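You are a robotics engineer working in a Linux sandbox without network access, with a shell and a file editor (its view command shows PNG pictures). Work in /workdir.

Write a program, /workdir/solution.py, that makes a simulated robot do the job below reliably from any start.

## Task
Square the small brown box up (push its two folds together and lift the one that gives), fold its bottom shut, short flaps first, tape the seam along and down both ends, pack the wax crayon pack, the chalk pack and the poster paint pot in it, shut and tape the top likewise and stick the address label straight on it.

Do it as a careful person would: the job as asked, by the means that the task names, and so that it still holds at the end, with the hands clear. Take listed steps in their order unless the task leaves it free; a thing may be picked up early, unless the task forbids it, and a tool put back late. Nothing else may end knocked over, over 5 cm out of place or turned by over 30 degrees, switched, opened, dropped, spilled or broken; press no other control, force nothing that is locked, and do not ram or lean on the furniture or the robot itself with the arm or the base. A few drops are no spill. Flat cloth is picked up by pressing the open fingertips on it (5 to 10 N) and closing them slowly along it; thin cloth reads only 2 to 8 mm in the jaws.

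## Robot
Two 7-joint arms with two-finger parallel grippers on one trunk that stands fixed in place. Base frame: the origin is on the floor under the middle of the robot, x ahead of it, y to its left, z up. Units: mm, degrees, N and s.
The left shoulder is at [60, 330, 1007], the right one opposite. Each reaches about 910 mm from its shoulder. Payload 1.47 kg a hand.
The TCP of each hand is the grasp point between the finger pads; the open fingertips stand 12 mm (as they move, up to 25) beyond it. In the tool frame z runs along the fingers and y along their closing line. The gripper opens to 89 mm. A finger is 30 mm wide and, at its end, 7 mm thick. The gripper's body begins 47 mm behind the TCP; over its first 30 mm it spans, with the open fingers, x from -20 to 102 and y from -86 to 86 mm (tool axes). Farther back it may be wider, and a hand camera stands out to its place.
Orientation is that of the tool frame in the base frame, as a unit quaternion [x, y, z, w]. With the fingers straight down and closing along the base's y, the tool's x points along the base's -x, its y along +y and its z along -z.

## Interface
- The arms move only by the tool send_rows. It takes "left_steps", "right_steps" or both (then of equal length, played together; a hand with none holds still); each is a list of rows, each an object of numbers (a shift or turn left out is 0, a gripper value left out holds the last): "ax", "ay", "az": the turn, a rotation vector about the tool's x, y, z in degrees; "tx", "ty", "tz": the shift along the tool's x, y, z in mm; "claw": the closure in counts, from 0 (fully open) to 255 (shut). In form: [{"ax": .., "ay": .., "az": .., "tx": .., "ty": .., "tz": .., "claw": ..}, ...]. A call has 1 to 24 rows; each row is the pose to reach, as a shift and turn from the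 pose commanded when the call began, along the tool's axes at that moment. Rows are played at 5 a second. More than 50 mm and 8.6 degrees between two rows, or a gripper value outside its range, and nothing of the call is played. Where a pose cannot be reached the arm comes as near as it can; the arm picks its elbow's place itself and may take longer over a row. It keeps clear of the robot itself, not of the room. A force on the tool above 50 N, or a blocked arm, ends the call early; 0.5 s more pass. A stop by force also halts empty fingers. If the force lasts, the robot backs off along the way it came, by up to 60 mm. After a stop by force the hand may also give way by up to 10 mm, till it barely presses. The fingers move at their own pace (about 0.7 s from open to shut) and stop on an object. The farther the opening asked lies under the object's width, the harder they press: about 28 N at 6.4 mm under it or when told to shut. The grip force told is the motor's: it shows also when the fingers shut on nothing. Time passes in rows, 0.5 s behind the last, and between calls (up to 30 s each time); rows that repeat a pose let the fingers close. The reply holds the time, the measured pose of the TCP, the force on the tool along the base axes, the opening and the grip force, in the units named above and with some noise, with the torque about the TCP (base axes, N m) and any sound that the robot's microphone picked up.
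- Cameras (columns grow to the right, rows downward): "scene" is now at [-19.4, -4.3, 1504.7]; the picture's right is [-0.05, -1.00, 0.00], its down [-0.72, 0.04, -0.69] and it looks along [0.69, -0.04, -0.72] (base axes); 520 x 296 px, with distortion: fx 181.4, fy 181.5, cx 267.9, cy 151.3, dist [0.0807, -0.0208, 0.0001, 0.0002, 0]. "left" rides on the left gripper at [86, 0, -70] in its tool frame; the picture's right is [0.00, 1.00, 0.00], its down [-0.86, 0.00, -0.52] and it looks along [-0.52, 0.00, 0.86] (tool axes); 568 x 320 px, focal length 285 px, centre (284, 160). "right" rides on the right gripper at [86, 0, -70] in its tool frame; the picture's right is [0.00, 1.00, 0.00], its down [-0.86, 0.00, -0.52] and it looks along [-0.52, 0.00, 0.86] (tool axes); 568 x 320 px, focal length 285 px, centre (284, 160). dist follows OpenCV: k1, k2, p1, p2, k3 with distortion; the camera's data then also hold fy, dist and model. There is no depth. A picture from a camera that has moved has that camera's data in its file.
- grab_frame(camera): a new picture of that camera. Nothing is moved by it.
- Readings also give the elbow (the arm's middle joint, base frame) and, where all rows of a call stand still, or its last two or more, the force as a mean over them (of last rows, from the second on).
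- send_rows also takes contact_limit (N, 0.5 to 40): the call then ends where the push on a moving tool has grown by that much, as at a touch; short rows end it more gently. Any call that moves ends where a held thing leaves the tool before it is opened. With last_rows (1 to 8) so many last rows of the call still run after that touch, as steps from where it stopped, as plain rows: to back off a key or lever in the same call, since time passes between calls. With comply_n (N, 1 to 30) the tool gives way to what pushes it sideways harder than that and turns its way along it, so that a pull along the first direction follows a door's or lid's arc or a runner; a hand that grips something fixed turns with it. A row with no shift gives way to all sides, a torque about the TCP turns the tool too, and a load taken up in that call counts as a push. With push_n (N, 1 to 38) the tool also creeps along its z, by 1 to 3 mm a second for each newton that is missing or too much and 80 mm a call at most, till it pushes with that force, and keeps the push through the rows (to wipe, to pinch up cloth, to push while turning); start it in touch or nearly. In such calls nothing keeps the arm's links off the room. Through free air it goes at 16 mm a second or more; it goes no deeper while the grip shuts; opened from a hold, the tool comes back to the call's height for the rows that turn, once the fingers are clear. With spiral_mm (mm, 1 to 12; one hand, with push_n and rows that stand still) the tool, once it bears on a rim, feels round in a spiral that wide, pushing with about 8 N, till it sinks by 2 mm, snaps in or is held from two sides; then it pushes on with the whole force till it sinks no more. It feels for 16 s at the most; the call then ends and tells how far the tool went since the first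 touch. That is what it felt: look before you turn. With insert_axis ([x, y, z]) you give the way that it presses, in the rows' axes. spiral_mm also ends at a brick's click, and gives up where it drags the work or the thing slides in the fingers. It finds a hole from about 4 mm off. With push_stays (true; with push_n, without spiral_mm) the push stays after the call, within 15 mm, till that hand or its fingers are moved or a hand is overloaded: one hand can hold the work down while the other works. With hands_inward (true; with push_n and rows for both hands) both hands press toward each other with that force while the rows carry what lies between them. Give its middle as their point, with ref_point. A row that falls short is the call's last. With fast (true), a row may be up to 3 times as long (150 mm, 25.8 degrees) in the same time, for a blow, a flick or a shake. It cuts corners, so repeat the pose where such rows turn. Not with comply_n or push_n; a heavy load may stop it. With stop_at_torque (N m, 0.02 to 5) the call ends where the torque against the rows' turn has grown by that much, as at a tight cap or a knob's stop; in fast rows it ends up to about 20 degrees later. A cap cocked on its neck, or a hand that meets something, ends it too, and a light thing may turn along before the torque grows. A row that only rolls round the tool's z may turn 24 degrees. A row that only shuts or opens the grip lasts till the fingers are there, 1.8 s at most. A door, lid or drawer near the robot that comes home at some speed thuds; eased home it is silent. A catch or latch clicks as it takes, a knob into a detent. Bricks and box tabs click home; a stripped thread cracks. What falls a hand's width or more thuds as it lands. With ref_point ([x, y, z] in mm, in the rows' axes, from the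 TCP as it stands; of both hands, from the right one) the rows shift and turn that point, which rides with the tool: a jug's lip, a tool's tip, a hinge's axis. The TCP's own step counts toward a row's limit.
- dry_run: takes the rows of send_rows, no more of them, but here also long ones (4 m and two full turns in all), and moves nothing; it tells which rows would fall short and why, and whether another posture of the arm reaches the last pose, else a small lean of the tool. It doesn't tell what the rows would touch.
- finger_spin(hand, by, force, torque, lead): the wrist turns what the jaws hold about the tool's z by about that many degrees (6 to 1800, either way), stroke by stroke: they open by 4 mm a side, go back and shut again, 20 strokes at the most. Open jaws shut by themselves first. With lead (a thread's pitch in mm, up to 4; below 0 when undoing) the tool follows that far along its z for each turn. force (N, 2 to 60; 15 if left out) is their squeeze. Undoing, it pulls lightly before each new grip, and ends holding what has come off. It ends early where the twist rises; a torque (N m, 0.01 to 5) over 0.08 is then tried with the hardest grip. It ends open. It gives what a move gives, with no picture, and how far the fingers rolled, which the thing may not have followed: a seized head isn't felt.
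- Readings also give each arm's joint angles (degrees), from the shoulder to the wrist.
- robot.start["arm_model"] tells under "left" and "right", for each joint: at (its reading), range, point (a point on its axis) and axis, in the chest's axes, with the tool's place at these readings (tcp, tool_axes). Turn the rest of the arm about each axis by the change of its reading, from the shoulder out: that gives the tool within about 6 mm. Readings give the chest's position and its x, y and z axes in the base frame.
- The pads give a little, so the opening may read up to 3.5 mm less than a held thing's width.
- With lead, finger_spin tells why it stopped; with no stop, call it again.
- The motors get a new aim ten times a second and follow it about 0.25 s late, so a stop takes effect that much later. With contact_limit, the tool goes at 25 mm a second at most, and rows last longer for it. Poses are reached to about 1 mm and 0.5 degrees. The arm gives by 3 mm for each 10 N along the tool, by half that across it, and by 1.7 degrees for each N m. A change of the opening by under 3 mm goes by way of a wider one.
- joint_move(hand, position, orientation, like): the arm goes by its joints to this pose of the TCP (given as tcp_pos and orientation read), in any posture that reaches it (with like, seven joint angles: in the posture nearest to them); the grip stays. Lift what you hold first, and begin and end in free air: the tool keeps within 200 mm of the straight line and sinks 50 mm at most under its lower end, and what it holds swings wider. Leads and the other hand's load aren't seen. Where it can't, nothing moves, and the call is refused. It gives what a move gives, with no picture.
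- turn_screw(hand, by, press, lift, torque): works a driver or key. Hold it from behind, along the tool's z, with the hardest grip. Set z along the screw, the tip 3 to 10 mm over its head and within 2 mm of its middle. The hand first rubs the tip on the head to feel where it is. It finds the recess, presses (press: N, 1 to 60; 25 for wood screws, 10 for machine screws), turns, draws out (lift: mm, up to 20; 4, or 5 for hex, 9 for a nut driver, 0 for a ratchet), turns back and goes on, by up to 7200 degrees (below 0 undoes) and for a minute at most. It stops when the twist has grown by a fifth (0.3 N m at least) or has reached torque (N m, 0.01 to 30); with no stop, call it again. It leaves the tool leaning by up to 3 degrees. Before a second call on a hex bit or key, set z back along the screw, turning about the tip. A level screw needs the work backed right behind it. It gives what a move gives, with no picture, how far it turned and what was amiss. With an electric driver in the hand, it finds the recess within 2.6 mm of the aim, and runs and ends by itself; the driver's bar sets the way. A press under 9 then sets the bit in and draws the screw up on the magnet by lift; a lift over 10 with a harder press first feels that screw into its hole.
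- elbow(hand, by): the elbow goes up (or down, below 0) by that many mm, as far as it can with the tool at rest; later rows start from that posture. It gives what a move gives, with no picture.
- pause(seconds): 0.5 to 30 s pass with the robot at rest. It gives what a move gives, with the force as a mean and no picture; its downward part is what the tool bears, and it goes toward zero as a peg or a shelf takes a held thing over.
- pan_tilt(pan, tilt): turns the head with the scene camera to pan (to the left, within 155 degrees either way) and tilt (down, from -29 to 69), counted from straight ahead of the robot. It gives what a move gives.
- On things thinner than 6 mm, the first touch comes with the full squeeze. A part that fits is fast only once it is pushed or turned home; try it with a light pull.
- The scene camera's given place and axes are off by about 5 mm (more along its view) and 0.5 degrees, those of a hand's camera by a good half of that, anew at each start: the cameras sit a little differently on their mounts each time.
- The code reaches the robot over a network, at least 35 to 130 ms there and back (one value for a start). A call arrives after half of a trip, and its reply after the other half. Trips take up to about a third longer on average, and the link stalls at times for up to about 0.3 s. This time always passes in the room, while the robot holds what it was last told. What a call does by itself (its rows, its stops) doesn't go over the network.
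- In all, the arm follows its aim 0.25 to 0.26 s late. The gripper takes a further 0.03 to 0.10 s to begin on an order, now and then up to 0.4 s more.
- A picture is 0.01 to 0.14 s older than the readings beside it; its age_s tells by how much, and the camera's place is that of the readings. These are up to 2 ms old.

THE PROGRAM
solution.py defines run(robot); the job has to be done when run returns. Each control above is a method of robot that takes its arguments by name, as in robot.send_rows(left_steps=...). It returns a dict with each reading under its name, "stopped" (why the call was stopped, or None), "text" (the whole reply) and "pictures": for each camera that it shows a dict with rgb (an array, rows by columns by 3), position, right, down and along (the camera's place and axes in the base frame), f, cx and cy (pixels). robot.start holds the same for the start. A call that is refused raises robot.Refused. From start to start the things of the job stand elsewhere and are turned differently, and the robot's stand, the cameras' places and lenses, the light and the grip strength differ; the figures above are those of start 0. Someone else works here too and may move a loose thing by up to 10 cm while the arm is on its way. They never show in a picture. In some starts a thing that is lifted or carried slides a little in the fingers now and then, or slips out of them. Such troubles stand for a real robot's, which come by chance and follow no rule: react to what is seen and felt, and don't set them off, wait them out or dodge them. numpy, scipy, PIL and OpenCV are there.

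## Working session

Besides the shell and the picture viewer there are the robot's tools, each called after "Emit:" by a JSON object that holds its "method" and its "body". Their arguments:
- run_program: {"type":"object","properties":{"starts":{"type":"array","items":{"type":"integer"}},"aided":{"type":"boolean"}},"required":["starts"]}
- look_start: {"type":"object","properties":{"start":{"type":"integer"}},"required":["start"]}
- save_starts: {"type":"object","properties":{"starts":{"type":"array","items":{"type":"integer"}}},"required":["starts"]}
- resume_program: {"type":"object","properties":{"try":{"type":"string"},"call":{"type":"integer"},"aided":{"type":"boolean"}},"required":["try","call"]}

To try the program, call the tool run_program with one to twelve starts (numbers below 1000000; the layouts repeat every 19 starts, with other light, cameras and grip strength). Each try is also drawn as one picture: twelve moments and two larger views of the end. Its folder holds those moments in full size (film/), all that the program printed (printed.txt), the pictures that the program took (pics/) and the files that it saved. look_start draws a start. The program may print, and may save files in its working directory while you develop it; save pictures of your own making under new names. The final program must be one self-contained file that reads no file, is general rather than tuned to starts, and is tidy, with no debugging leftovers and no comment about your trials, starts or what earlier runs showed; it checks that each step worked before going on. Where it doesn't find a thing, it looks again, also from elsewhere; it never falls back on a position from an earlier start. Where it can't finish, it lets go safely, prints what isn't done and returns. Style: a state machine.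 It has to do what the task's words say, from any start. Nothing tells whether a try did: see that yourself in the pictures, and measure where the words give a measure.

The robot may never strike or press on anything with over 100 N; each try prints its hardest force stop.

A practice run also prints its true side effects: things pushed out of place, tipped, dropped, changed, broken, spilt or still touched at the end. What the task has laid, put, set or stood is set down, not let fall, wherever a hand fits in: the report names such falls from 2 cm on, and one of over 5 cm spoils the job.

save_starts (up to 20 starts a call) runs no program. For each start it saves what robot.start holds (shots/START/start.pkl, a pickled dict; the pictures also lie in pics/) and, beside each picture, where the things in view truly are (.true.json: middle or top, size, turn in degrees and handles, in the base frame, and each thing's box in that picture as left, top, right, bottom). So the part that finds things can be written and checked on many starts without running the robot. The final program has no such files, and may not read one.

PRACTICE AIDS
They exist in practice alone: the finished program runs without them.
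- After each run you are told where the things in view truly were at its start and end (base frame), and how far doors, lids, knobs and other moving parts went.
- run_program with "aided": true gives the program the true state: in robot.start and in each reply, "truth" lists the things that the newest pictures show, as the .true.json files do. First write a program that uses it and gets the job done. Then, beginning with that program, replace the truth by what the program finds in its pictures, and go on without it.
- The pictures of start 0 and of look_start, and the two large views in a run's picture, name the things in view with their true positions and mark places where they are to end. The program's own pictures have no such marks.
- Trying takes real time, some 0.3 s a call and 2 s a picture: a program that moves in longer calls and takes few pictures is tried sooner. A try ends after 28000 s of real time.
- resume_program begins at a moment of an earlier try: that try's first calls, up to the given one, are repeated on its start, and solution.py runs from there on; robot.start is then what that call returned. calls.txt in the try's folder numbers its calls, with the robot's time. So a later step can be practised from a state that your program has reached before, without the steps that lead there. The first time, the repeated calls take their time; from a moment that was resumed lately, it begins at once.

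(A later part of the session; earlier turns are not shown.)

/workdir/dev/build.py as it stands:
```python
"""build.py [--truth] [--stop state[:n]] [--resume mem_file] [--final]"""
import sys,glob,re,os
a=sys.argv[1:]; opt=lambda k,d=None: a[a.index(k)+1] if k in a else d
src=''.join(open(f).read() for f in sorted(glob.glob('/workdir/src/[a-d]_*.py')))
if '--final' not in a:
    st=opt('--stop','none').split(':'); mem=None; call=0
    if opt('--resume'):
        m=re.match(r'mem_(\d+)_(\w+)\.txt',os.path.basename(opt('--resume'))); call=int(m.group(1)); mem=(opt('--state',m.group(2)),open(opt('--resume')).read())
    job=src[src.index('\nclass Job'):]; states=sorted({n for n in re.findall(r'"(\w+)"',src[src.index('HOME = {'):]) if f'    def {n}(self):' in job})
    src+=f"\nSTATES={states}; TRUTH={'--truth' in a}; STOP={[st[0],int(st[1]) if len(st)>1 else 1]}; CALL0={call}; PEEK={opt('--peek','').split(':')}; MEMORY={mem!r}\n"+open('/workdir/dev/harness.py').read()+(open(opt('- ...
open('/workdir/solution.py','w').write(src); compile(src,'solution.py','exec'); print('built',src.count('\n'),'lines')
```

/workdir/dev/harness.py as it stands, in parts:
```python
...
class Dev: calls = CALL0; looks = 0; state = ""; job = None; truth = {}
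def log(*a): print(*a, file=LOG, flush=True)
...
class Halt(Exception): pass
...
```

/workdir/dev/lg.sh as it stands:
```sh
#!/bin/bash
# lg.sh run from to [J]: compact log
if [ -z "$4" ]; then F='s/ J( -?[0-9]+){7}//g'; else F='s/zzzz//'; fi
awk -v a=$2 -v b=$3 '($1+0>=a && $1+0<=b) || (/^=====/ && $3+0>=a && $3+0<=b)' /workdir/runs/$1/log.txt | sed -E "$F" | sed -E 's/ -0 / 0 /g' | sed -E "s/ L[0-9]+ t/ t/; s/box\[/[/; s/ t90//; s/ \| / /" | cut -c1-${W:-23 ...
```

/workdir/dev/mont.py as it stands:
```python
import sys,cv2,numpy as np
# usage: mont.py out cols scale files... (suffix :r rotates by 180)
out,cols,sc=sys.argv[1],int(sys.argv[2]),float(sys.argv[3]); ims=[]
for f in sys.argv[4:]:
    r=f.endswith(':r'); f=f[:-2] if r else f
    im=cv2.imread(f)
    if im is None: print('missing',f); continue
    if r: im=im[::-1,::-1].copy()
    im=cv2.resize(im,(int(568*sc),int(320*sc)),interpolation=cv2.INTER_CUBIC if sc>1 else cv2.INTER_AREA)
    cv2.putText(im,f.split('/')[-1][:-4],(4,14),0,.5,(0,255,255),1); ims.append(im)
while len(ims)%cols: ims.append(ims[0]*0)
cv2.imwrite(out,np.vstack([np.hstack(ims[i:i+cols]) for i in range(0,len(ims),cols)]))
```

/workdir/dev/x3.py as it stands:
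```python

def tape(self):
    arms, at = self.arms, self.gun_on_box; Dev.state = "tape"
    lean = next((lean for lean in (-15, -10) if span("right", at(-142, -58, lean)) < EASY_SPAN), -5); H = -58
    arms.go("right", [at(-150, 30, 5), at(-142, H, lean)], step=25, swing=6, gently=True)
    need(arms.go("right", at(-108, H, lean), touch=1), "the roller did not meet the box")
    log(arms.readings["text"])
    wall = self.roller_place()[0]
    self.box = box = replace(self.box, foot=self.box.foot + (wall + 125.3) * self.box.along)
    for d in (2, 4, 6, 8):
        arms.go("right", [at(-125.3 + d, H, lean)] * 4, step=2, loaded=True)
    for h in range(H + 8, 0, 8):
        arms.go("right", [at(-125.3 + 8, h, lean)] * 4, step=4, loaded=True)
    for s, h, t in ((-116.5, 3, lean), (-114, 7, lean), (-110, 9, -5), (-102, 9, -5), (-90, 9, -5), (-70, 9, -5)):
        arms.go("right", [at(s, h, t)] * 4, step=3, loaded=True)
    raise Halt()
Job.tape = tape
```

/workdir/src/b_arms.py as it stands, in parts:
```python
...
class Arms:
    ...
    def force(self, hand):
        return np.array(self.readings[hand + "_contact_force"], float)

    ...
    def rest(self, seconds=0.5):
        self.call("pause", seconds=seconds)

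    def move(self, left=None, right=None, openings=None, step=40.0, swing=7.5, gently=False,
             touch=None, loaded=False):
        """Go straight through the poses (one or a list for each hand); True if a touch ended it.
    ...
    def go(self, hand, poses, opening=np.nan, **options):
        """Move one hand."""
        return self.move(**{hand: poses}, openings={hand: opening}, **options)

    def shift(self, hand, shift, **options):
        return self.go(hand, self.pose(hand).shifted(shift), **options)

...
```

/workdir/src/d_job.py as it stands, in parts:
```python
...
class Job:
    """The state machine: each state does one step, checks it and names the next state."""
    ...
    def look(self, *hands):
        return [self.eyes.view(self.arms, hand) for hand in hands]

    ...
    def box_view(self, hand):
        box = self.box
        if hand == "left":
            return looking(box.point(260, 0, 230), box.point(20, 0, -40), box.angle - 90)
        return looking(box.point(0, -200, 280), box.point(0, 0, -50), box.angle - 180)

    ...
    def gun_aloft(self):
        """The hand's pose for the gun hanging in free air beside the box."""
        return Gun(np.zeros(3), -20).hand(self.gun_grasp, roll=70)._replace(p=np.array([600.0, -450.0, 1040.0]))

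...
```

Emit:
{"method": "run_program", "body": {"starts": [26,23,20], "aided": true}}

```text
start 26: the program ran to its end; ended at 333 s after 145 calls; force stops 0; side effects: parcel back bottom is still touched; parcel front bottom is still touched; parcel gun is still touched; picture: runs/057_start26/film.png
truly, at the start (base frame, mm): small brown box middle [664.0, -192.0, 734.0], turned -80.0 degrees; wax crayon pack middle [692.0, 10.0, 741.0], turned -84.0 degrees; small brown box inside top [620.0, -199.0, 810.0], turned -80.0 degrees; chalk pack middle [654.0, 100.0, 748.0], turned 76.0 degrees; poster paint pot middle [763.0, 204.0, 758.0], turned 111.0 degrees; address label middle [875.0, 45.0, 805.0], turned -94.0 degrees; small brown box left bottom flap middle [575.0, -172.0, 740.0], turned to 0.0 degrees (shut 90.0, open 0.0); small brown box front bottom flap middle [577.0, -207.0, 734.0], turned to 0.0 degrees (shut 90.0, open 0.0); small brown box left wall middle [658.0, -157.0, 740.0], turned to 2.0 degrees (shut 90.0, open 0.0); small brown box back bottom flap middle [603.0, -355.0, 743.0], turned to 0.0 degrees (shut 90.0, open 0.0)
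truly, at the end (base frame, mm): small brown box middle [610.0, -292.0, 858.0], turned -32.0 degrees; wax crayon pack middle [692.0, 10.0, 741.0], turned -84.0 degrees; small brown box inside top [651.0, -227.0, 903.0], turned -32.0 degrees; chalk pack middle [654.0, 100.0, 748.0], turned 76.0 degrees; poster paint pot middle [763.0, 204.0, 758.0], turned 111.0 degrees; address label middle [875.0, 45.0, 805.0], turned -94.0 degrees; small brown box left bottom flap middle [587.0, -186.0, 905.0], turned to 90.0 degrees (shut 90.0, open 0.0); red tape gun middle [774.0, -298.0, 1065.0], turned 24.0 degrees; small brown box left wall middle [555.0, -166.0, 858.0], turned to 91.3 degrees (shut 90.0, open 0.0); small brown box back bottom flap middle [668.0, -192.0, 909.0], turned to 90.3 degrees (shut 90.0, open 0.0); small brown box front bottom flap middle [630.0, -259.0, 909.0], turned to 90.3 degrees (shut 90.0, open 0.0); small brown box back wall middle [689.0, -160.0, 858.0], turned to 88.7 degrees (shut 90.0, open 0.0); small brown box left top flap middle [555.0, -166.0, 773.0], turned to -0.0 degrees (shut 90.0, open 0.0); small brown box right bottom flap middle [711.0, -266.0, 905.0], turned to 90.0 degrees (shut 90.0, open 0.0); small brown box back top flap middle [689.0, -159.0, 770.0], turned to -0.7 degrees (shut 90.0, open 0.0); small brown box front top flap middle [611.0, -291.0, 770.0], turned to 1.4 degrees (shut 90.0, open 0.0)
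truly, parts that move: small brown box left bottom flap turns from 90 (shut) to 0 (open) degrees: 0 at the start, 0 to 98.1 on the way, 90 at the end; small brown box front bottom flap turns from 90 (shut) to 0 (open) degrees: 0 at the start, 0 to 90.3 on the way, 90.3 at the end; small brown box left wall turns from 90 (shut) to 0 (open) degrees: 2 at the start, 2 to 132.6 on the way, 91.3 at the end; small brown box back bottom flap turns from 90 (shut) to 0 (open) degrees: 0 at the start, -1.9 to 90.3 on the way, 90.3 at the end; small brown box back wall turns from 90 (shut) to 0 (open) degrees: 178 at the start, 47.4 to 178 on the way, 88.7 at the end; small brown box back top flap turns from 90 (shut) to 0 (open) degrees: 0 at the start, -0.7 to 1.5 on the way, -0.7 at the end; small brown box front top flap turns from 90 (shut) to 0 (open) degrees: 0 at the start, -0.5 to 1.5 on the way, 1.4 at the end; small brown box left top flap turns from 90 (shut) to 0 (open) degrees: 0 at the start, 0 to 0 on the way, -0 at the end
HALT tape 145

start 23: the program ran to its end; ended at 75 s after 37 calls; force stops 0; side effects: parcel gun is still touched; picture: runs/057_start23/film.png
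truly, at the start (base frame, mm): small brown box middle [644.0, -276.0, 734.0], turned -59.0 degrees; wax crayon pack middle [555.0, 53.0, 741.0], turned 115.0 degrees; small brown box inside top [605.0, -299.0, 810.0], turned -59.0 degrees; chalk pack middle [743.0, 209.0, 748.0], turned -41.0 degrees; poster paint pot middle [639.0, -38.0, 758.0], turned -5.0 degrees; address label middle [685.0, 70.0, 805.0], turned -91.0 degrees; small yellow t-shirt middle [731.0, 510.0, 737.0]; small brown box left bottom flap middle [553.0, -289.0, 740.0], turned to 0.0 degrees (shut 90.0, open 0.0); small brown box front bottom flap middle [567.0, -322.0, 734.0], turned to 0.0 degrees (shut 90.0, open 0.0); folded yellow t-shirt middle [721.0, 867.0, 761.0], turned -89.0 degrees; folded yellow t-shirt middle [720.0, 870.0, 740.0], turned -91.0 degrees; small brown box left wall middle [625.0, -246.0, 740.0], turned to 2.0 degrees (shut 90.0, open 0.0)
truly, at the end (base frame, mm): small brown box middle [666.0, -268.0, 734.0], turned -72.0 degrees; wax crayon pack middle [555.0, 53.0, 741.0], turned 115.0 degrees; small brown box inside top [623.0, -282.0, 810.0], turned -72.0 degrees; poster paint pot middle [640.0, -37.0, 758.0], turned -4.0 degrees; red tape gun middle [708.0, -619.0, 762.0], turned -3.0 degrees; small brown box left wall middle [655.0, -235.0, 740.0], turned to 2.0 degrees (shut 90.0, open 0.0); small brown box right wall middle [722.0, -445.0, 736.0], turned to 2.0 degrees (shut 90.0, open 0.0); small brown box left bottom flap middle [574.0, -261.0, 740.0], turned to 0.0 degrees (shut 90.0, open 0.0); small brown box left top flap middle [736.0, -209.0, 740.0], turned to 0.0 degrees (shut 90.0, open 0.0); small brown box right top flap middle [803.0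, -418.0, 736.0], turned to -0.0 degrees (shut 90.0, open 0.0); small brown box back wall middle [711.0, -411.0, 743.0], turned to 178.0 degrees (shut 90.0, open 0.0); small brown box right bottom flap middle [641.0, -470.0, 736.0], turned to 0.0 degrees (shut 90.0, open 0.0); small brown box front bottom flap middle [581.0, -295.0, 734.0], turned to 0.0 degrees (shut 90.0, open 0.0); small brown box back top flap middle [796.0, -384.0, 743.0], turned to 0.0 degrees (shut 90.0, open 0.0); small brown box front top flap middle [750.0, -241.0, 734.0], turned to -0.0 degrees (shut 90.0, open 0.0); small brown box back bottom flap middle [627.0, -438.0, 743.0], turned to 0.0 degrees (shut 90.0, open 0.0)
truly, parts that move: small brown box left bottom flap turns from 90 (shut) to 0 (open) degrees: 0 at the start, 0 to 0 on the way, 0 at the end; small brown box front bottom flap turns from 90 (shut) to 0 (open) degrees: 0 at the start, 0 to 0 on the way, 0 at the end; small brown box left wall turns from 90 (shut) to 0 (open) degrees: 2 at the start, 2 to 2 on the way, 2 at the end; small brown box back bottom flap turns from 90 (shut) to 0 (open) degrees: 0 at the start, 0 to 0 on the way, 0 at the end; small brown box back wall turns from 90 (shut) to 0 (open) degrees: 178 at the start, 178 to 178 on the way, 178 at the end; small brown box back top flap turns from 90 (shut) to 0 (open) degrees: 0 at the start, 0 to 0 on the way, 0 at the end; small brown box front top flap turns from 90 (shut) to 0 (open) degrees: 0 at the start, 0 to 0 on the way, -0 at the end; small brown box left top flap turns from 90 (shut) to 0 (open) degrees: 0 at the start, 0 to 0 on the way, 0 at the end
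@35 square_up: a finger came down on the box
Not done: square_up
END square_up 37

start 20: the program ran to its end; ended at 317 s after 134 calls; force stops 0; side effects: parcel back bottom is still touched; parcel front bottom is still touched; parcel gun is still touched; picture: runs/057_start20/film.png
truly, at the start (base frame, mm): small brown box middle [656.0, -293.0, 734.0], turned -93.0 degrees; wax crayon pack middle [592.0, -68.0, 741.0], turned 75.0 degrees; small brown box inside top [612.0, -290.0, 810.0], turned -93.0 degrees; chalk pack middle [578.0, 50.0, 748.0], turned -8.0 degrees; poster paint pot middle [554.0, 138.0, 758.0], turned -7.0 degrees; address label middle [806.0, -21.0, 805.0], turned -72.0 degrees; small brown box left bottom flap middle [574.0, -253.0, 740.0], turned to 0.0 degrees (shut 90.0, open 0.0); small brown box front bottom flap middle [568.0, -288.0, 734.0], turned to 0.0 degrees (shut 90.0, open 0.0); small brown box back bottom flap middle [560.0, -438.0, 743.0], turned to 0.0 degrees (shut 90.0, open 0.0)
truly, at the end (base frame, mm): small brown box middle [568.0, -313.0, 858.0], turned -39.0 degrees; wax crayon pack middle [592.0, -68.0, 741.0], turned 75.0 degrees; small brown box inside top [616.0, -253.0, 903.0], turned -39.0 degrees; chalk pack middle [578.0, 50.0, 748.0], turned -8.0 degrees; poster paint pot middle [554.0, 138.0, 758.0], turned -7.0 degrees; address label middle [806.0, -21.0, 805.0], turned -72.0 degrees; small brown box left bottom flap middle [557.0, -204.0, 905.0], turned to 90.0 degrees (shut 90.0, open 0.0); red tape gun middle [718.0, -332.0, 1058.0], turned 142.0 degrees; small brown box left wall middle [527.0, -182.0, 858.0], turned to 91.8 degrees (shut 90.0, open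 0.0); small brown box back bottom flap middle [637.0, -220.0, 909.0], turned to 90.3 degrees (shut 90.0, open 0.0); small brown box front bottom flap middle [592.0, -283.0, 909.0], turned to 90.3 degrees (shut 90.0, open 0.0); small brown box back wall middle [660.0, -190.0, 858.0], turned to 88.2 degrees (shut 90.0, open 0.0); small brown box left top flap middle [527.0, -182.0, 773.0], turned to -0.0 degrees (shut 90.0, open 0.0); small brown box right bottom flap middle [671.0, -298.0, 905.0], turned to 90.0 degrees (shut 90.0, open 0.0); small brown box back top flap middle [661.0, -190.0, 770.0], turned to -0.4 degrees (shut 90.0, open 0.0); small brown box front top flap middle [569.0, -312.0, 770.0], turned to 2.0 degrees (shut 90.0, open 0.0)
truly, parts that move: small brown box left bottom flap turns from 90 (shut) to 0 (open) degrees: 0 at the start, 0 to 97.6 on the way, 90 at the end; small brown box front bottom flap turns from 90 (shut) to 0 (open) degrees: 0 at the start, -0.7 to 90.3 on the way, 90.3 at the end; small brown box back bottom flap turns from 90 (shut) to 0 (open) degrees: 0 at the start, -2 to 90.3 on the way, 90.3 at the end; small brown box back wall turns from 90 (shut) to 0 (open) degrees: 178 at the start, 46.3 to 178 on the way, 88.2 at the end; small brown box back top flap turns from 90 (shut) to 0 (open) degrees: 0 at the start, -0.4 to 1.7 on the way, -0.4 at the end; small brown box left wall turns from 90 (shut) to 0 (open) degrees: 2 at the start, 2 to 133.7 on the way, 91.8 at the end; small brown box front top flap turns from 90 (shut) to 0 (open) degrees: 0 at the start, -0.8 to 2.1 on the way, 2 at the end; small brown box left top flap turns from 90 (shut) to 0 (open) degrees: 0 at the start, 0 to 0 on the way, -0 at the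 end
HALT tape 134
```

```bash
cd /workdir; cat > dev/tp.sh <<'E'
#!/bin/bash
# tp.sh run [nth]: compact tape log
awk -v n=${2:-1} '/^===== tape/{c++} /^===== /&&!/^===== tape/{on=0} /^===== tape/&&c==n{on=1} on' /workdir/runs/$1/log.txt | awk '/^ +roller/{print id, $2,$3,$4,$5,$6, w, snd, t; next} /^[0-9]+ L/{id=$1; snd=""; t=""; w=""; if(match($0,/heard: [a-z, ]+/)) snd=substr($0,RSTART+7,RLENGTH-7); if($0~/TOUCH/) t="TOUCH"; if($0~/STOP/) t="STOP"; if($4=="|l") t=t" (left)"; if(match($0,/box\[[0-9 -]+\]/)) w=substr($0,RSTART+3,RLENGTH-3); next} {print}' | cut -c1-${W:-200}
E
chmod +x dev/tp.sh; paste <(dev/tp.sh 057_start26| grep -E '^[0-9]+ s') <(dev/tp.sh 057_start20 | grep -E '^[0-9]+ s') | column -t -s$'\t'; dev/tp.sh 057_start26| grep -vE '^[0-9]+ s' | head -30; dev/lg.sh 057_start23 19 37
```

```text
19 t45 |l 590 330 1060 F 0 1 0 w89 [644 -276 734] y-59 t0
19 SEE mat sup 0.77 679 -315 730 a0.1   cpu 0.1
19 SEE tape gun sup 0.95 708 -627 759 a-0.1  err -1.4 -0.0 -0.1 cpu 0.1
19 SEE wax crayon pack sup 0.86 556 55 730 a25.8  err 0.8 1.6 0.8 cpu 0.5
19 SEE chalk pack sup 1.00 744 210 730 a50.0  err 1.0 0.8 1.0 cpu 0.5
19 SEE poster paint pot sup 0.95 640 -37 730 a0.0  err 0.6 0.6 0.0 cpu 0.2
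19 SEE address label sup 1.00 685 70 805 a-0.7  err 0.1 -0.1 0.3 cpu 0.7
===== straighten 19
20 t52 |l 567 -153 913 F 0 0 0 w89 |r 778 -518 929 F 0 1 0 w89 [644 -276 734] y-59 t0
21 LOOK v021_straighten_r [644 -276 734] y-59 t0 rw=2
22 LOOK v022_straighten_l [644 -276 734] y-59 t0 rw=2
22 SEE box sup 0.91 681 -339 732 a30.4 opened 2 err 0.4 2.2 -0.6 0.0 cpu 0.1
23 t55 |l 569 -149 784 F 0 0 0 w0 |r 795 -521 785 F 1 1 -1 w0 [644 -276 734] y-59 t0 rw=2
24 t57 |l 568 -150 763 F 0 0 1 w0 |r 796 -523 765 F 0 0 -0 w0 [644 -276 734] y-59 t0 rw=2
25 t58 |l 574 -162 765 F 0 0 -1 w0 |r 790 -512 768 F 0 -1 0 w0 [644 -276 734] y-59 t0 rw=2
26 t63 |l 665 -109 766 F 0 0 0 w0 |r 659 -505 767 F 0 0 0 w0 [666 -268 736] y-72 t1 rw=2
27 t65 |l 667 -98 826 F 0 1 -1 w0 |r 658 -518 828 F 0 0 0 w0 [666 -268 734] y-72 t0 rw=2
===== square_up 27
28 t67 |l 686 -105 913 F 1 0 0 w89 |r 642 -524 928 F 0 0 0 w89 [666 -268 734] y-72 t0 rw=2
29 LOOK v029_square_up_r [666 -268 734] y-72 t0 rw=2
30 LOOK v030_square_up_l [666 -268 734] y-72 t0 rw=2
30 SEE box sup 0.87 688 -339 732 a17.2 opened 2 err 1.5 0.7 -0.8 0.0 cpu 1.0
31 t71 |l 620 -136 912 F 1 0 0 w89 |r 737 -538 928 F 0 0 0 w89 [666 -268 734] y-72 t0 rw=2
32 LOOK v032_square_up_r [666 -268 734] y-72 t0 rw=2
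33 LOOK v033_square_up_l [666 -268 734] y-72 t0 rw=2
33 SEE box sup 0.93 688 -339 732 a17.0 opened 2 err 1.5 1.5 -1.0 0.0 cpu 0.1
34 t73 |l 619 -134 785 F 0 1 1 w0 |r 763 -545 802 F -2 0 17 w0 [666 -268 734] y-72 t0 rw=2
35 t74 |l 620 -134 781 F -1 0 -1 w0 |r 765 -545 803 F 0 0 3 w0 [666 -268 734] y-72 t0 rw=2 TOUCH
36 LOOK v036_square_up_l [666 -268 734] y-72 t0 rw=2
37 LOOK v037_square_up_r [666 -268 734] y-72 t0 rw=2bash: column: command not found
```

```bash
cd /workdir; dev/tp.sh 057_start26 | head -60; dev/tp.sh 057_start20| grep -E '^[0-9]+ s'
```

```text
(no output)
```

```bash
cd /workdir; cat > dev/tp.py <<'E'
import sys,re
for run in sys.argv[1:]:
    L=open(f'/workdir/runs/{run}/log.txt').read().split('\n'); out=[]; print('--',run)
    for i,l in enumerate(L):
        if l.startswith(('EXP','!!!!')): out.append('\n'+l[:150]+'\n')
        if l.startswith('===== tape'): out.append('\n')
        if l.strip().startswith('roller') and ' |r ' in L[i-1]:
            p=L[i-1]; m=re.search(r's(\S+) h(\S+) F (\S+) (\S+)',l); h=re.search(r'heard: ([a-z, ]*[a-z])',p)
            snd=''.join(w.strip()[0].upper() for w in h.group(1).split(',')) if h else ''
            s,hh,F,Fz=map(float,m.groups())
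            out.append(f"{p.split()[0]}[{s:.1f},{hh:.1f}|{F:.1f},{Fz:.1f}]{snd}{'*' if 'TOUCH' in p else '!' if 'STOP' in p else ''}")
    print(' '.join(out))
E
rm dev/tp.sh; dev/py dev/tp.py 057_start26 057_start20; grep -A22 "TOUCH" runs/057_start20/log.txt | tail -60 | grep -v "^[0-9]* L\|roller s" | cut -c1-300
```

```text
-- 057_start26
126[-150.4,30.0|0.6,-4.4] 127[-143.3,-58.2|-0.6,-3.4] 128[-128.2,-57.0|0.0,-3.6]* 129[-124.2,-59.2|-1.4,-4.6] 130[-123.7,-59.5|-2.4,-4.4] 131[-123.4,-60.0|-3.7,-3.9] 132[-121.9,-59.1|-3.3,-4.6] 133[-121.2,-51.7|-3.6,-4.3] 134[-120.7,-43.7|-3.3,-4.1] 135[-120.9,-36.1|-3.5,-4.8] 136[-120.7,-28.2|-3.8,-4.7] 137[-120.3,-20.5|-3.9,-3.4] 138[-120.6,-12.0|-3.7,-5.3] 139[-120.4,-3.5|-3.2,-5.0] 140[-119.8,1.7|-3.0,-4.0] 141[-113.9,9.3|-2.2,0.4] 142[-112.9,9.6|-4.0,-0.6] 143[-107.4,11.2|-5.5,2.5] 144[-96.8,12.3|-6.3,3.4] 145[-78.7,13.8|-6.7,4.1]
-- 057_start20
115[-151.0,29.2|-0.5,-4.7] 116[-142.4,-57.9|0.0,-4.1] 117[-127.4,-57.9|-0.9,-4.2]* 118[-125.7,-58.2|-2.7,-4.2] 119[-125.4,-58.8|-3.1,-4.2] 120[-124.7,-58.3|-4.8,-4.0] 121[-124.2,-58.6|-4.5,-4.0] 122[-123.4,-51.9|-4.9,-4.8] 123[-123.0,-43.9|-4.2,-4.5]R 124[-122.9,-36.5|-4.8,-4.8]R 125[-122.6,-28.2|-4.5,-4.5] 126[-122.2,-20.5|-4.5,-4.1] 127[-122.1,-12.0|-4.8,-5.1]R 128[-122.1,-3.9|-5.0,-4.2] 129[-118.4,3.7|-2.3,-1.3]R 130[-116.2,7.0|-3.7,-1.7] 131[-107.5,9.5|-0.3,-2.0] 132[-100.3,9.8|0.7,-1.2] 133[-88.5,9.5|-0.2,-1.6] 134[-67.5,9.5|-0.1,-1.5]
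61 SEE box sup 0.85 620 -249 732 a56.4 shear -14.7 flaps 0 -2 -1 -0 err -0.3 1.5 -0.6 -0.2 cpu 0.3
--
===== take_gun 102
106 SEE tape gun sup 0.97 689 -663 759 a10.1  err -20.0 12.1 -0.9 BIG cpu 0.1
108 SEE tape gun sup 0.97 689 -663 759 a10.1  err -0.0 -0.8 0.1 cpu 0.1
clock: 285.9
left_tcp_pos: [537.5, -189.7, 934.7]
left_orientation: [0.825, -0.309, 0.442, 0.167]
left_contact_force: [-1.9, 0.7, 18.8]
left_still pressing with: 20
left_torque: [-0.05, -0.1, 0.03]
left_gripper_width: 51.1
left_gripper_force: 2.9
left_joint angles: [-8.2, 52.0, 68.1, 103.3, -120.8, 33.9, 86.1]
left_elbow: [308.7, 316.6, 1173.6]
right_tcp_pos: [773.9, -376.4, 1016.5]
right_orientation: [-0.221, 0.673, 0.386, 0.591]
right_contact_force: [1.0, -0.2, -4.2]
right_torque: [-0.01, 0.0, -0.02]
right_gripper_width: 22.1
right_gripper_force: 27.7
right_joint angles: [-21.0, 39.5, -0.6, 86.2, 100.4, 76.1, 68.0]
right_elbow: [271.9, -413.7, 1200.5]
right joints allow a turn about the tool's z of: [100.0, -240.0]
chest position: [-0.4, 0.2, 1007.0]
chest axes: [[1.0, 0.0, 0.0003], [0.0, 1.0, -0.0001], [-0.0003, 0.0001, 1.0]]
```

```bash
cd /workdir; dev/lg.sh 057_start26 98 145 J | grep -v "^ *roller" | cut -c1-190 | sed -n '1,34p'; ls runs/057_start26/film
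```

```text
98 t243 |r 586 -322 1122 F -1 0 0 w88 J -33 14 42 77 -10 92 131 |(l F -3 3 19) [610 -291 858] y-32 bb=90 fb=90 lb=90 rb=90 rw=91
99 LOOK v099_fold_long_flaps_r [610 -291 858] y-32 bb=90 fb=90 lb=90 rb=90 rw=91
99 SEE box sup 0.86 648 -224 732 a57.4 shear 2.8 flaps 90 90 90 90 err 1.5 0.6 -0.6 1.5 cpu 0.3
===== take_gun 99
100 t246 |r 579 -470 1060 F 1 0 -0 w88 J -53 16 45 86 -11 82 53 |(l F -3 3 19) [610 -291 858] y-32 rw=91
101 t249 |r 579 -470 1060 F 0 0 0 w88 J 16 14 -37 87 9 82 39 |(l F -2 2 19) [610 -291 858] y-32 rw=91
102 t253 |r 763 -577 974 F 1 0 0 w88 J -17 41 -12 66 37 55 -62 |(l F -3 2 19) [610 -291 858] y-32
103 LOOK v103_take_gun_r [610 -291 858] y-32 rw=91
103 SEE tape gun sup 0.96 786 -558 759 a20.4  err -0.1 -0.1 0.4 cpu 0.1
104 t255 |r 717 -591 868 F -1 -1 1 w88 J -16 44 -14 76 32 51 -63 |(l F -2 3 19) [610 -291 858] y-32 rw=91
105 LOOK v105_take_gun_r [610 -291 858] y-32 rw=91
105 SEE tape gun sup 0.96 785 -558 759 a20.4  err -0.8 -0.1 0.4 cpu 0.1
106 t256 |r 734 -586 815 F 0 0 -0 w44 J -14 51 -14 72 34 48 -64 |(l F -2 2 19) [610 -291 858] y-32 rw=91
107 t259 |r 753 -578 763 F 0 0 0 w44 J -15 60 -13 66 35 45 -63 |(l F -4 3 19) [610 -291 858] y-32 rw=91
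108 t260 |r 753 -578 764 F 2 1 1 w22 J -15 59 -13 66 35 44 -63 |(l F -2 2 18) [610 -291 858] y-32 rw=91
109 t262 |r 753 -578 787 F -1 0 -3 w22 J -17 60 -12 61 34 52 -61 |(l F -3 2 19) [610 -291 858] y-32 rw=91
===== lay_gun 109
110 t265 |r 704 -561 772 F 0 0 -2 w22 J -14 48 -11 85 36 38 -68 |(l F -3 2 19) [610 -291 858] y-32 rw=91
111 t266 |r 705 -562 764 F 1 0 -2 w22 J -14 48 -10 85 37 37 -69 |(l F -3 2 19) [610 -291 858] y-32 rw=91 TOUCH
112 t267 |r 705 -561 764 F 1 0 0 w44 J -14 48 -11 86 37 36 -68 |(l F -2 2 20) [610 -291 858] y-32 rw=91
113 t268 |r 683 -569 830 F 0 -0 0 w44 J -14 38 -13 91 34 41 -67 |(l F -2 3 19) [610 -291 858] y-32 rw=91
===== take_gun 113
114 t271 |r 580 -470 1061 F 0 0 1 w89 J 15 15 -36 86 9 82 39 |(l F -2 3 19) [610 -291 858] y-32 rw=91
115 t272 |r 580 -470 1060 F 0 1 1 w89 J 16 14 -36 87 9 82 39 |(l F -3 2 19) [610 -291 858] y-32 rw=91
116 t276 |r 716 -560 975 F -1 0 1 w89 J -13 30 -15 84 39 50 -66 |(l F -2 1 20) [610 -291 858] y-32 rw=91
117 LOOK v117_take_gun_r [610 -291 858] y-32 rw=91
117 SEE tape gun sup 0.96 742 -540 759 a19.8  err -0.3 -1.5 -0.2 cpu 0.1
118 t279 |r 705 -558 870 F -1 1 -1 w89 J -8 52 -22 59 18 72 -47 |(l F -3 2 20) [610 -291 858] y-32 rw=91
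119 LOOK v119_take_gun_r [610 -291 858] y-32 rw=91
119 SEE tape gun sup 0.96 742 -540 759 a19.8  err -0.2 -1.0 -0.2 cpu 0.1
120 t281 |r 710 -560 815 F 0 0 0 w45 J -7 57 -23 60 20 67 -48 |(l F -2 2 19) [610 -292 858] y-32 rw=91
121 t284 |r 709 -560 760 F 0 0 1 w45 J -8 61 -21 61 21 61 -48 |(l F -2 2 20) [610 -292 858] y-32 rw=91
122 t285 |r 708 -559 760 F 0 -1 1 w22 J -8 61 -21 61 21 61 -49 |(l F -2 1 20) [610 -292 858] y-32 rw=91
123 t287 |r 710 -559 786 F 0 0 -4 w22 J -11 62 -20 53 21 71 -48 |(l F -2 2 19) [610 -292 858] y-32 rw=91
00_0s.png
01_20s.png
02_36s.png
03_55s.png
04_72s.png
05_95s.png
06_125s.png
07_175s.png
08_206s.png
09_243s.png
10_287s.png
11_333s.png
```

```bash
cd /workdir; dev/lg.sh 057_start26 124 145 J | grep -v "^ *roller" | cut -c1-150; rm -f m.png; dev/py dev/mont.py m.png 2 1.0 runs/057_start26/film/11_333s.png $(ls runs/057_start20/film/11_*)
```

```text
124 t289 |r 671 -546 829 F 0 0 -4 w22 J -15 55 -16 57 24 81 -52 |(l F -2 1 20) [610 -292 858] y-32 rw=91
125 t293 |r 600 -451 1040 F 0 0 -4 w22 J -30 24 -9 94 67 97 -33 |(l F -2 2 19) [610 -292 858] y-32 rw=91
126 t298 |r 789 -314 1121 F 0 1 -4 w22 J -17 36 2 78 96 74 60 |(l F -1 2 20) [610 -292 858] y-32 rw=91
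127 t300 |r 834 -343 1017 F 1 0 -3 w22 J -19 55 3 61 95 76 78 |(l F -2 2 19) [610 -292 858] y-32 rw=91
128 t302 |r 821 -336 1018 F 0 0 -4 w22 J -19 51 3 67 95 75 76 |(l F -1 1 18) [610 -292 858] y-32 rw=91 TOUCH
129 t304 |r 819 -335 1016 F 1 -1 -5 w22 J -19 51 3 68 96 75 74 |(l F -2 2 20) [610 -292 858] y-32 rw=91
130 t305 |r 818 -334 1016 F 2 -1 -4 w22 J -19 50 3 69 96 75 74 |(l F -2 1 19) [610 -292 858] y-32 rw=91
131 t307 |r 817 -334 1016 F 3 -2 -4 w22 J -19 50 3 69 96 75 74 |(l F -3 2 19) [610 -292 858] y-32 rw=91
132 t308 |r 815 -332 1017 F 3 -2 -5 w22 J -19 50 3 70 96 75 73 |(l F -3 2 19) [610 -292 858] y-32 rw=91
133 t310 |r 815 -332 1024 F 4 -1 -4 w22 J -19 49 4 70 96 75 74 |(l F -3 2 20) [609 -292 859] y-32 rw=91
134 t312 |r 815 -332 1032 F 3 -1 -4 w22 J -19 48 4 70 95 75 75 |(l F -4 1 19) [609 -292 859] y-32 rw=91
135 t313 |r 815 -332 1040 F 4 -1 -5 w22 J -19 48 4 70 95 75 75 |(l F -3 2 20) [609 -292 859] y-32 rw=91
136 t315 |r 815 -332 1047 F 3 -3 -5 w22 J -19 47 4 70 95 75 76 |(l F -4 2 20) [609 -292 859] y-32 rw=91
137 t316 |r 815 -332 1055 F 4 -2 -3 w22 J -19 47 4 69 95 75 77 |(l F -4 3 19) [609 -292 859] y-32 rw=91
138 t318 |r 815 -332 1064 F 3 -2 -5 w22 J -19 46 4 69 95 74 78 |(l F -4 3 19) [609 -292 859] y-32 rw=91
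139 t320 |r 815 -332 1072 F 3 -2 -5 w22 J -19 46 4 69 94 74 79 |(l F -3 3 19) [609 -292 859] y-32 rw=91
140 t321 |r 814 -332 1078 F 2 -2 -4 w22 J -19 45 4 69 94 74 79 |(l F -4 3 18) [609 -292 859] y-32 rw=91
141 t323 |r 811 -329 1084 F 2 -1 0 w22 J -19 44 4 70 95 74 80 |(l F -2 2 18) [610 -292 858] y-32 rw=91
142 t327 |r 784 -312 1096 F 4 -2 -1 w22 J -19 36 5 81 96 74 66 |(l F -2 2 20) [610 -292 858] y-32 rw=91
143 t328 |r 777 -309 1098 F 5 -2 2 w23 J -19 34 5 83 97 73 65 |(l F 0 2 19) [610 -292 858] y-32 rw=91
144 t331 |r 767 -303 1099 F 5 -4 3 w25 J -19 32 5 87 97 73 64 |(l F -2 1 20) [610 -292 858] y-32 rw=91
145 t333 |r 750 -293 1101 F 6 -3 4 w28 J -19 28 6 92 98 73 61 |(l F -3 1 19) [610 -292 858] y-32 rw=91
```

View /workdir/m.png

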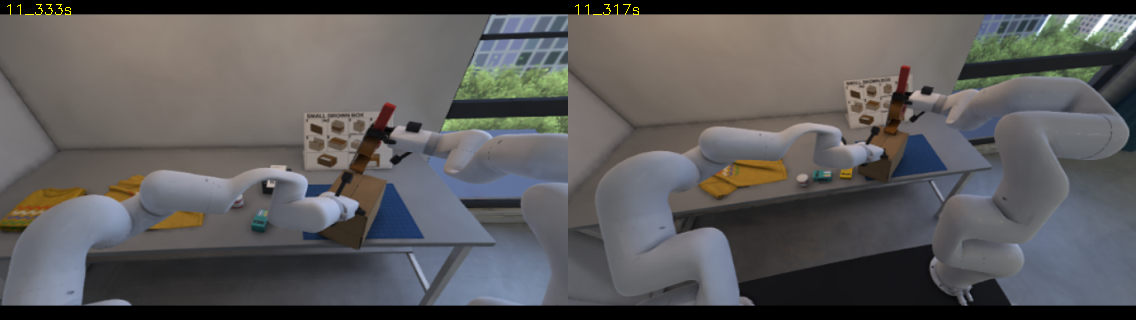

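```bash
cd /workdir; ls runs/057_start20/mem*tape* runs/057_start26/mem*tape*; cat > dev/x4.py <<'E'

def tape(self):
    arms, at = self.arms, self.gun_on_box; Dev.state = "tape"
    arms.go("right", [at(-150, 30, 5), at(-104, 25, -5)], step=25, swing=6, gently=True)
    arms.rest(3); w = arms.force("right")[2]; log("EXP weight", w, "grip", arms.readings["right_gripper_force"])
    arms.go("right", at(-104, 18, -5), step=3)
    h = 18
    while arms.force("right")[2] - w < 1.0:
        h -= 1; arms.go("right", [at(-104, h, -5)] * 5, loaded=True)
    s = -104
    for f in (1.5, 2, 2.5, 3, 3.5, 4, 4.5, 5, 5, 4, 3.5, 3, 2.5):
        for k in range(2):
            h += (arms.force("right")[2] - w - f) * 0.35
            s += 4.5
            arms.go("right", [at(s, h, -5)] * 8, step=2, loaded=True)
    arms.go("right", at(s, 60, -5)); 
    arms.move(right=self.gun_aloft(), step=25)
    arms.shift("left", 60 * Z); arms.go("left", self.box_view("left")); self.look("left")
    raise Halt()
Job.tape = tape
E
dev/py dev/build.py --resume $(ls runs/057_start20/mem*tape*) --extra dev/x4.py
```

```text
ls: cannot access 'runs/057_start20/mem*tape*': No such file or directory
ls: cannot access 'runs/057_start26/mem*tape*': No such file or directory
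ls: cannot access 'runs/057_start20/mem*tape*': No such file or directory
Traceback (most recent call last):
  File "/workdir/dev/build.py", line 8, in <module>
    m=re.match(r'mem_(\d+)_(\w+)\.txt',os.path.basename(opt('--resume'))); call=int(m.group(1)); mem=(opt('--state',m.group(2)),open(opt('--resume')).read())
                                                                                    ^^^^^^^
AttributeError: 'NoneType' object has no attribute 'group'
```

Emit:
{"method": "resume_program", "body": {"try": "057_start20", "call": 114, "aided": true}}

```text
start 20: the program ran to its end; ended at 281 s after 4 calls; force stops 1, the hardest at 62 N; side effects: parcel back bottom is still touched; parcel front bottom is still touched; parcel gun is still touched; picture: runs/058_start20/film.png
truly, at the start (base frame, mm): small brown box middle [656.0, -293.0, 734.0], turned -93.0 degrees; wax crayon pack middle [592.0, -68.0, 741.0], turned 75.0 degrees; small brown box inside top [612.0, -290.0, 810.0], turned -93.0 degrees; chalk pack middle [578.0, 50.0, 748.0], turned -8.0 degrees; poster paint pot middle [554.0, 138.0, 758.0], turned -7.0 degrees; address label middle [806.0, -21.0, 805.0], turned -72.0 degrees; small brown box left bottom flap middle [574.0, -253.0, 740.0], turned to 0.0 degrees (shut 90.0, open 0.0); small brown box front bottom flap middle [568.0, -288.0, 734.0], turned to 0.0 degrees (shut 90.0, open 0.0); small brown box back bottom flap middle [560.0, -438.0, 743.0], turned to 0.0 degrees (shut 90.0, open 0.0)
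truly, at the end (base frame, mm): small brown box middle [647.0, -235.0, 858.0], turned -24.0 degrees; wax crayon pack middle [614.0, 3.0, 741.0], turned 115.0 degrees; small brown box inside top [679.0, -164.0, 902.0], turned -24.0 degrees; chalk pack middle [572.0, 68.0, 748.0], turned -4.0 degrees; poster paint pot middle [554.0, 138.0, 758.0], turned -7.0 degrees; address label middle [806.0, -21.0, 805.0], turned -72.0 degrees; small brown box left bottom flap middle [613.0, -135.0, 904.0], turned to 89.7 degrees (shut 90.0, open 0.0); red tape gun middle [516.0, -453.0, 1068.0], turned 0.0 degrees; small brown box left wall middle [578.0, -119.0, 857.0], turned to 89.0 degrees (shut 90.0, open 0.0); small brown box back bottom flap middle [697.0, -130.0, 907.0], turned to 90.0 degrees (shut 90.0, open 0.0); small brown box front bottom flap middle [663.0, -199.0, 909.0], turned to 89.1 degrees (shut 90.0, open 0.0); small brown box back wall middle [713.0, -96.0, 856.0], turned to 91.0 degrees (shut 90.0, open 0.0); small brown box left top flap middle [578.0, -120.0, 772.0], turned to 1.1 degrees (shut 90.0, open 0.0); small brown box right bottom flap middle [747.0, -195.0, 904.0], turned to 89.7 degrees (shut 90.0, open 0.0); small brown box front top flap middle [647.0, -235.0, 770.0], turned to 2.2 degrees (shut 90.0, open 0.0); small brown box right top flap middle [781.0, -213.0, 772.0], turned to 0.4 degrees (shut 90.0, open 0.0)
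truly, parts that move: small brown box left bottom flap turns from 90 (shut) to 0 (open) degrees: 0 at the start, 0 to 98.4 on the way, 89.7 at the end; small brown box front bottom flap turns from 90 (shut) to 0 (open) degrees: 0 at the start, 0 to 90.3 on the way, 89.1 at the end; small brown box back bottom flap turns from 90 (shut) to 0 (open) degrees: 0 at the start, -2 to 90.3 on the way, 90 at the end; small brown box back wall turns from 90 (shut) to 0 (open) degrees: 178 at the start, 46.6 to 178 on the way, 91 at the end; small brown box back top flap turns from 90 (shut) to 0 (open) degrees: 0 at the start, -0.1 to 6 on the way, 5.5 at the end; small brown box left wall turns from 90 (shut) to 0 (open) degrees: 2 at the start, 2 to 133.4 on the way, 89 at the end; small brown box front top flap turns from 90 (shut) to 0 (open) degrees: 0 at the start, -0.9 to 2.2 on the way, 2.2 at the end; small brown box left top flap turns from 90 (shut) to 0 (open) degrees: 0 at the start, 0 to 1.1 on the way, 1.1 at the end
@2 survey: the left arm was held up
Not done: survey
END survey 4
```

```bash
cd /workdir; ls runs/057_start20/mem* runs/057_start26/mem* | tr '\n' ' '; echo 'wrap_state("tape")' >> dev/x4.py; echo 'wrap_state("tape")' >> dev/x3.py; dev/py dev/build.py --resume runs/057_start20/mem_102_take_gun.txt --extra dev/x4.py; tail -c 900 solution.py
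```

```text
runs/057_start20/mem_000_survey.txt runs/057_start20/mem_019_square_up.txt runs/057_start20/mem_019_straighten.txt runs/057_start20/mem_038_stand_up.txt runs/057_start20/mem_054_fold_short_flaps.txt runs/057_start20/mem_070_fold_long_flaps.txt runs/057_start20/mem_088_take_gun.txt runs/057_start20/mem_098_lay_gun.txt runs/057_start20/mem_102_take_gun.txt runs/057_start26/mem_000_survey.txt runs/057_start26/mem_021_straighten.txt runs/057_start26/mem_029_square_up.txt runs/057_start26/mem_048_stand_up.txt runs/057_start26/mem_064_fold_short_flaps.txt runs/057_start26/mem_080_fold_long_flaps.txt runs/057_start26/mem_099_take_gun.txt runs/057_start26/mem_109_lay_gun.txt runs/057_start26/mem_113_take_gun.txt built 1588 lines
elf.arms, self.gun_on_box; Dev.state = "tape"
    arms.go("right", [at(-150, 30, 5), at(-104, 25, -5)], step=25, swing=6, gently=True)
    arms.rest(3); w = arms.force("right")[2]; log("EXP weight", w, "grip", arms.readings["right_gripper_force"])
    arms.go("right", at(-104, 18, -5), step=3)
    h = 18
    while arms.force("right")[2] - w < 1.0:
        h -= 1; arms.go("right", [at(-104, h, -5)] * 5, loaded=True)
    s = -104
    for f in (1.5, 2, 2.5, 3, 3.5, 4, 4.5, 5, 5, 4, 3.5, 3, 2.5):
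        for k in range(2):
            h += (arms.force("right")[2] - w - f) * 0.35
            s += 4.5
            arms.go("right", [at(s, h, -5)] * 8, step=2, loaded=True)
    arms.go("right", at(s, 60, -5)); 
    arms.move(right=self.gun_aloft(), step=25)
    arms.shift("left", 60 * Z); arms.go("left", self.box_view("left")); self.look("left")
    raise Halt()
Job.tape = tape
wrap_state("tape")
```

Emit:
{"method": "resume_program", "body": {"try": "057_start20", "call": 102, "aided": true}}

```text
start 20: the program ran to its end; ended at 377 s after 56 calls; force stops 0; side effects: parcel gun is still touched; picture: runs/059_start20/film.png
truly, at the start (base frame, mm): small brown box middle [656.0, -293.0, 734.0], turned -93.0 degrees; wax crayon pack middle [592.0, -68.0, 741.0], turned 75.0 degrees; small brown box inside top [612.0, -290.0, 810.0], turned -93.0 degrees; chalk pack middle [578.0, 50.0, 748.0], turned -8.0 degrees; poster paint pot middle [554.0, 138.0, 758.0], turned -7.0 degrees; address label middle [806.0, -21.0, 805.0], turned -72.0 degrees; small brown box left bottom flap middle [574.0, -253.0, 740.0], turned to 0.0 degrees (shut 90.0, open 0.0); small brown box front bottom flap middle [568.0, -288.0, 734.0], turned to 0.0 degrees (shut 90.0, open 0.0); small brown box back bottom flap middle [560.0, -438.0, 743.0], turned to 0.0 degrees (shut 90.0, open 0.0)
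truly, at the end (base frame, mm): small brown box middle [564.0, -308.0, 858.0], turned -39.0 degrees; wax crayon pack middle [592.0, -68.0, 741.0], turned 75.0 degrees; small brown box inside top [613.0, -248.0, 903.0], turned -39.0 degrees; address label middle [806.0, -21.0, 805.0], turned -72.0 degrees; red tape gun middle [633.0, -455.0, 1054.0], turned -20.0 degrees; small brown box left bottom flap middle [556.0, -201.0, 905.0], turned to 89.7 degrees (shut 90.0, open 0.0); small brown box left wall middle [526.0, -177.0, 858.0], turned to 90.5 degrees (shut 90.0, open 0.0); small brown box front bottom flap middle [588.0, -278.0, 909.0], turned to 89.9 degrees (shut 90.0, open 0.0); small brown box right wall middle [699.0, -319.0, 858.0], turned to 90.5 degrees (shut 90.0, open 0.0); small brown box back bottom flap middle [636.0, -218.0, 909.0], turned to 89.9 degrees (shut 90.0, open 0.0); small brown box left top flap middle [526.0, -177.0, 774.0], turned to -0.0 degrees (shut 90.0, open 0.0); small brown box back wall middle [661.0, -188.0, 858.0], turned to 89.5 degrees (shut 90.0, open 0.0); small brown box front top flap middle [564.0, -307.0, 770.0], turned to 0.8 degrees (shut 90.0, open 0.0); small brown box right top flap middle [699.0, -319.0, 774.0], turned to 0.0 degrees (shut 90.0, open 0.0)
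truly, parts that move: small brown box left bottom flap turns from 90 (shut) to 0 (open) degrees: 0 at the start, 0 to 98.4 on the way, 89.7 at the end; small brown box front bottom flap turns from 90 (shut) to 0 (open) degrees: 0 at the start, 0 to 90.3 on the way, 89.9 at the end; small brown box back bottom flap turns from 90 (shut) to 0 (open) degrees: 0 at the start, -2 to 90.3 on the way, 89.9 at the end; small brown box back wall turns from 90 (shut) to 0 (open) degrees: 178 at the start, 46.6 to 178 on the way, 89.5 at the end; small brown box back top flap turns from 90 (shut) to 0 (open) degrees: 0 at the start, -0.1 to 1.4 on the way, 0.6 at the end; small brown box left wall turns from 90 (shut) to 0 (open) degrees: 2 at the start, 2 to 133.4 on the way, 90.5 at the end; small brown box front top flap turns from 90 (shut) to 0 (open) degrees: 0 at the start, -0.9 to 1.4 on the way, 0.8 at the end; small brown box left top flap turns from 90 (shut) to 0 (open) degrees: 0 at the start, 0 to 0 on the way, -0 at the end
HALT tape 158
```

```bash
cd /workdir; dev/py dev/tp.py 059_start20; dev/py - <<'E'
import cv2,glob
im=cv2.imread(sorted(glob.glob('/workdir/runs/059_start20/v*tape_l.png'))[-1]); cv2.imwrite('/workdir/m.png',cv2.resize(im[40:300,140:430],None,fx=2,fy=2))
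E
grep -h "_gripper_force" runs/05[79]*/log.txt
```

```text
-- 059_start20

 115[-151.5,28.9|0.4,-4.6] 116[-106.1,25.1|0.8,-4.6] 
EXP weight -4.2 grip 27.3
 118[-103.2,17.7|-0.2,-3.7] 119[-103.8,17.0|-0.2,-3.7] 120[-103.4,16.2|0.1,-4.6] 121[-103.2,14.9|0.3,-3.3] 122[-103.7,13.7|-0.8,-5.1] 123[-103.4,13.2|-0.1,-3.5] 124[-103.5,11.6|-0.5,-3.6] 125[-103.3,10.7|0.3,-4.9] 126[-102.8,9.7|0.2,-2.1] 127[-98.4,9.8|-0.3,-3.4] 128[-93.8,10.2|-0.3,-3.5] 129[-89.2,9.7|0.4,-2.4] 130[-85.2,9.7|-0.3,-2.2] 131[-80.1,9.6|0.2,-1.5] 132[-75.9,9.5|-0.9,-2.2] 133[-71.5,9.7|0.2,-1.7] 134[-66.1,9.6|0.2,-1.4] 135[-62.1,9.3|-0.6,1.3]R 136[-57.8,9.5|0.5,-0.9] 137[-52.9,9.5|-0.3,-1.3] 138[-48.5,9.6|0.0,-1.4] 139[-43.8,9.6|-0.7,2.5]R 140[-39.4,9.6|-0.2,-1.7] 141[-35.6,9.4|0.9,-1.5] 142[-31.2,9.5|-1.3,1.5]R 143[-26.6,9.5|-1.0,3.1] 144[-21.6,9.5|-0.6,0.2] 145[-17.3,9.6|-0.1,-0.7] 146[-12.2,9.6|-1.2,1.9]R 147[-7.9,9.6|-0.2,-0.4] 148[-3.2,9.4|-0.4,-1.2] 149[1.0,9.6|-0.1,-1.6] 150[5.3,9.7|-0.1,-1.0] 151[9.9,9.5|-0.4,-1.8] 152[13.9,9.3|-0.2,-2.0] 153[12.4,60.4|-0.0,-3.8] 154[-286.4,97.0|0.2,-4.0]S
left_gripper_force: 2.9
right_gripper_force: 27.7
left_gripper_force: 2.6
right_gripper_force: 20.5
```

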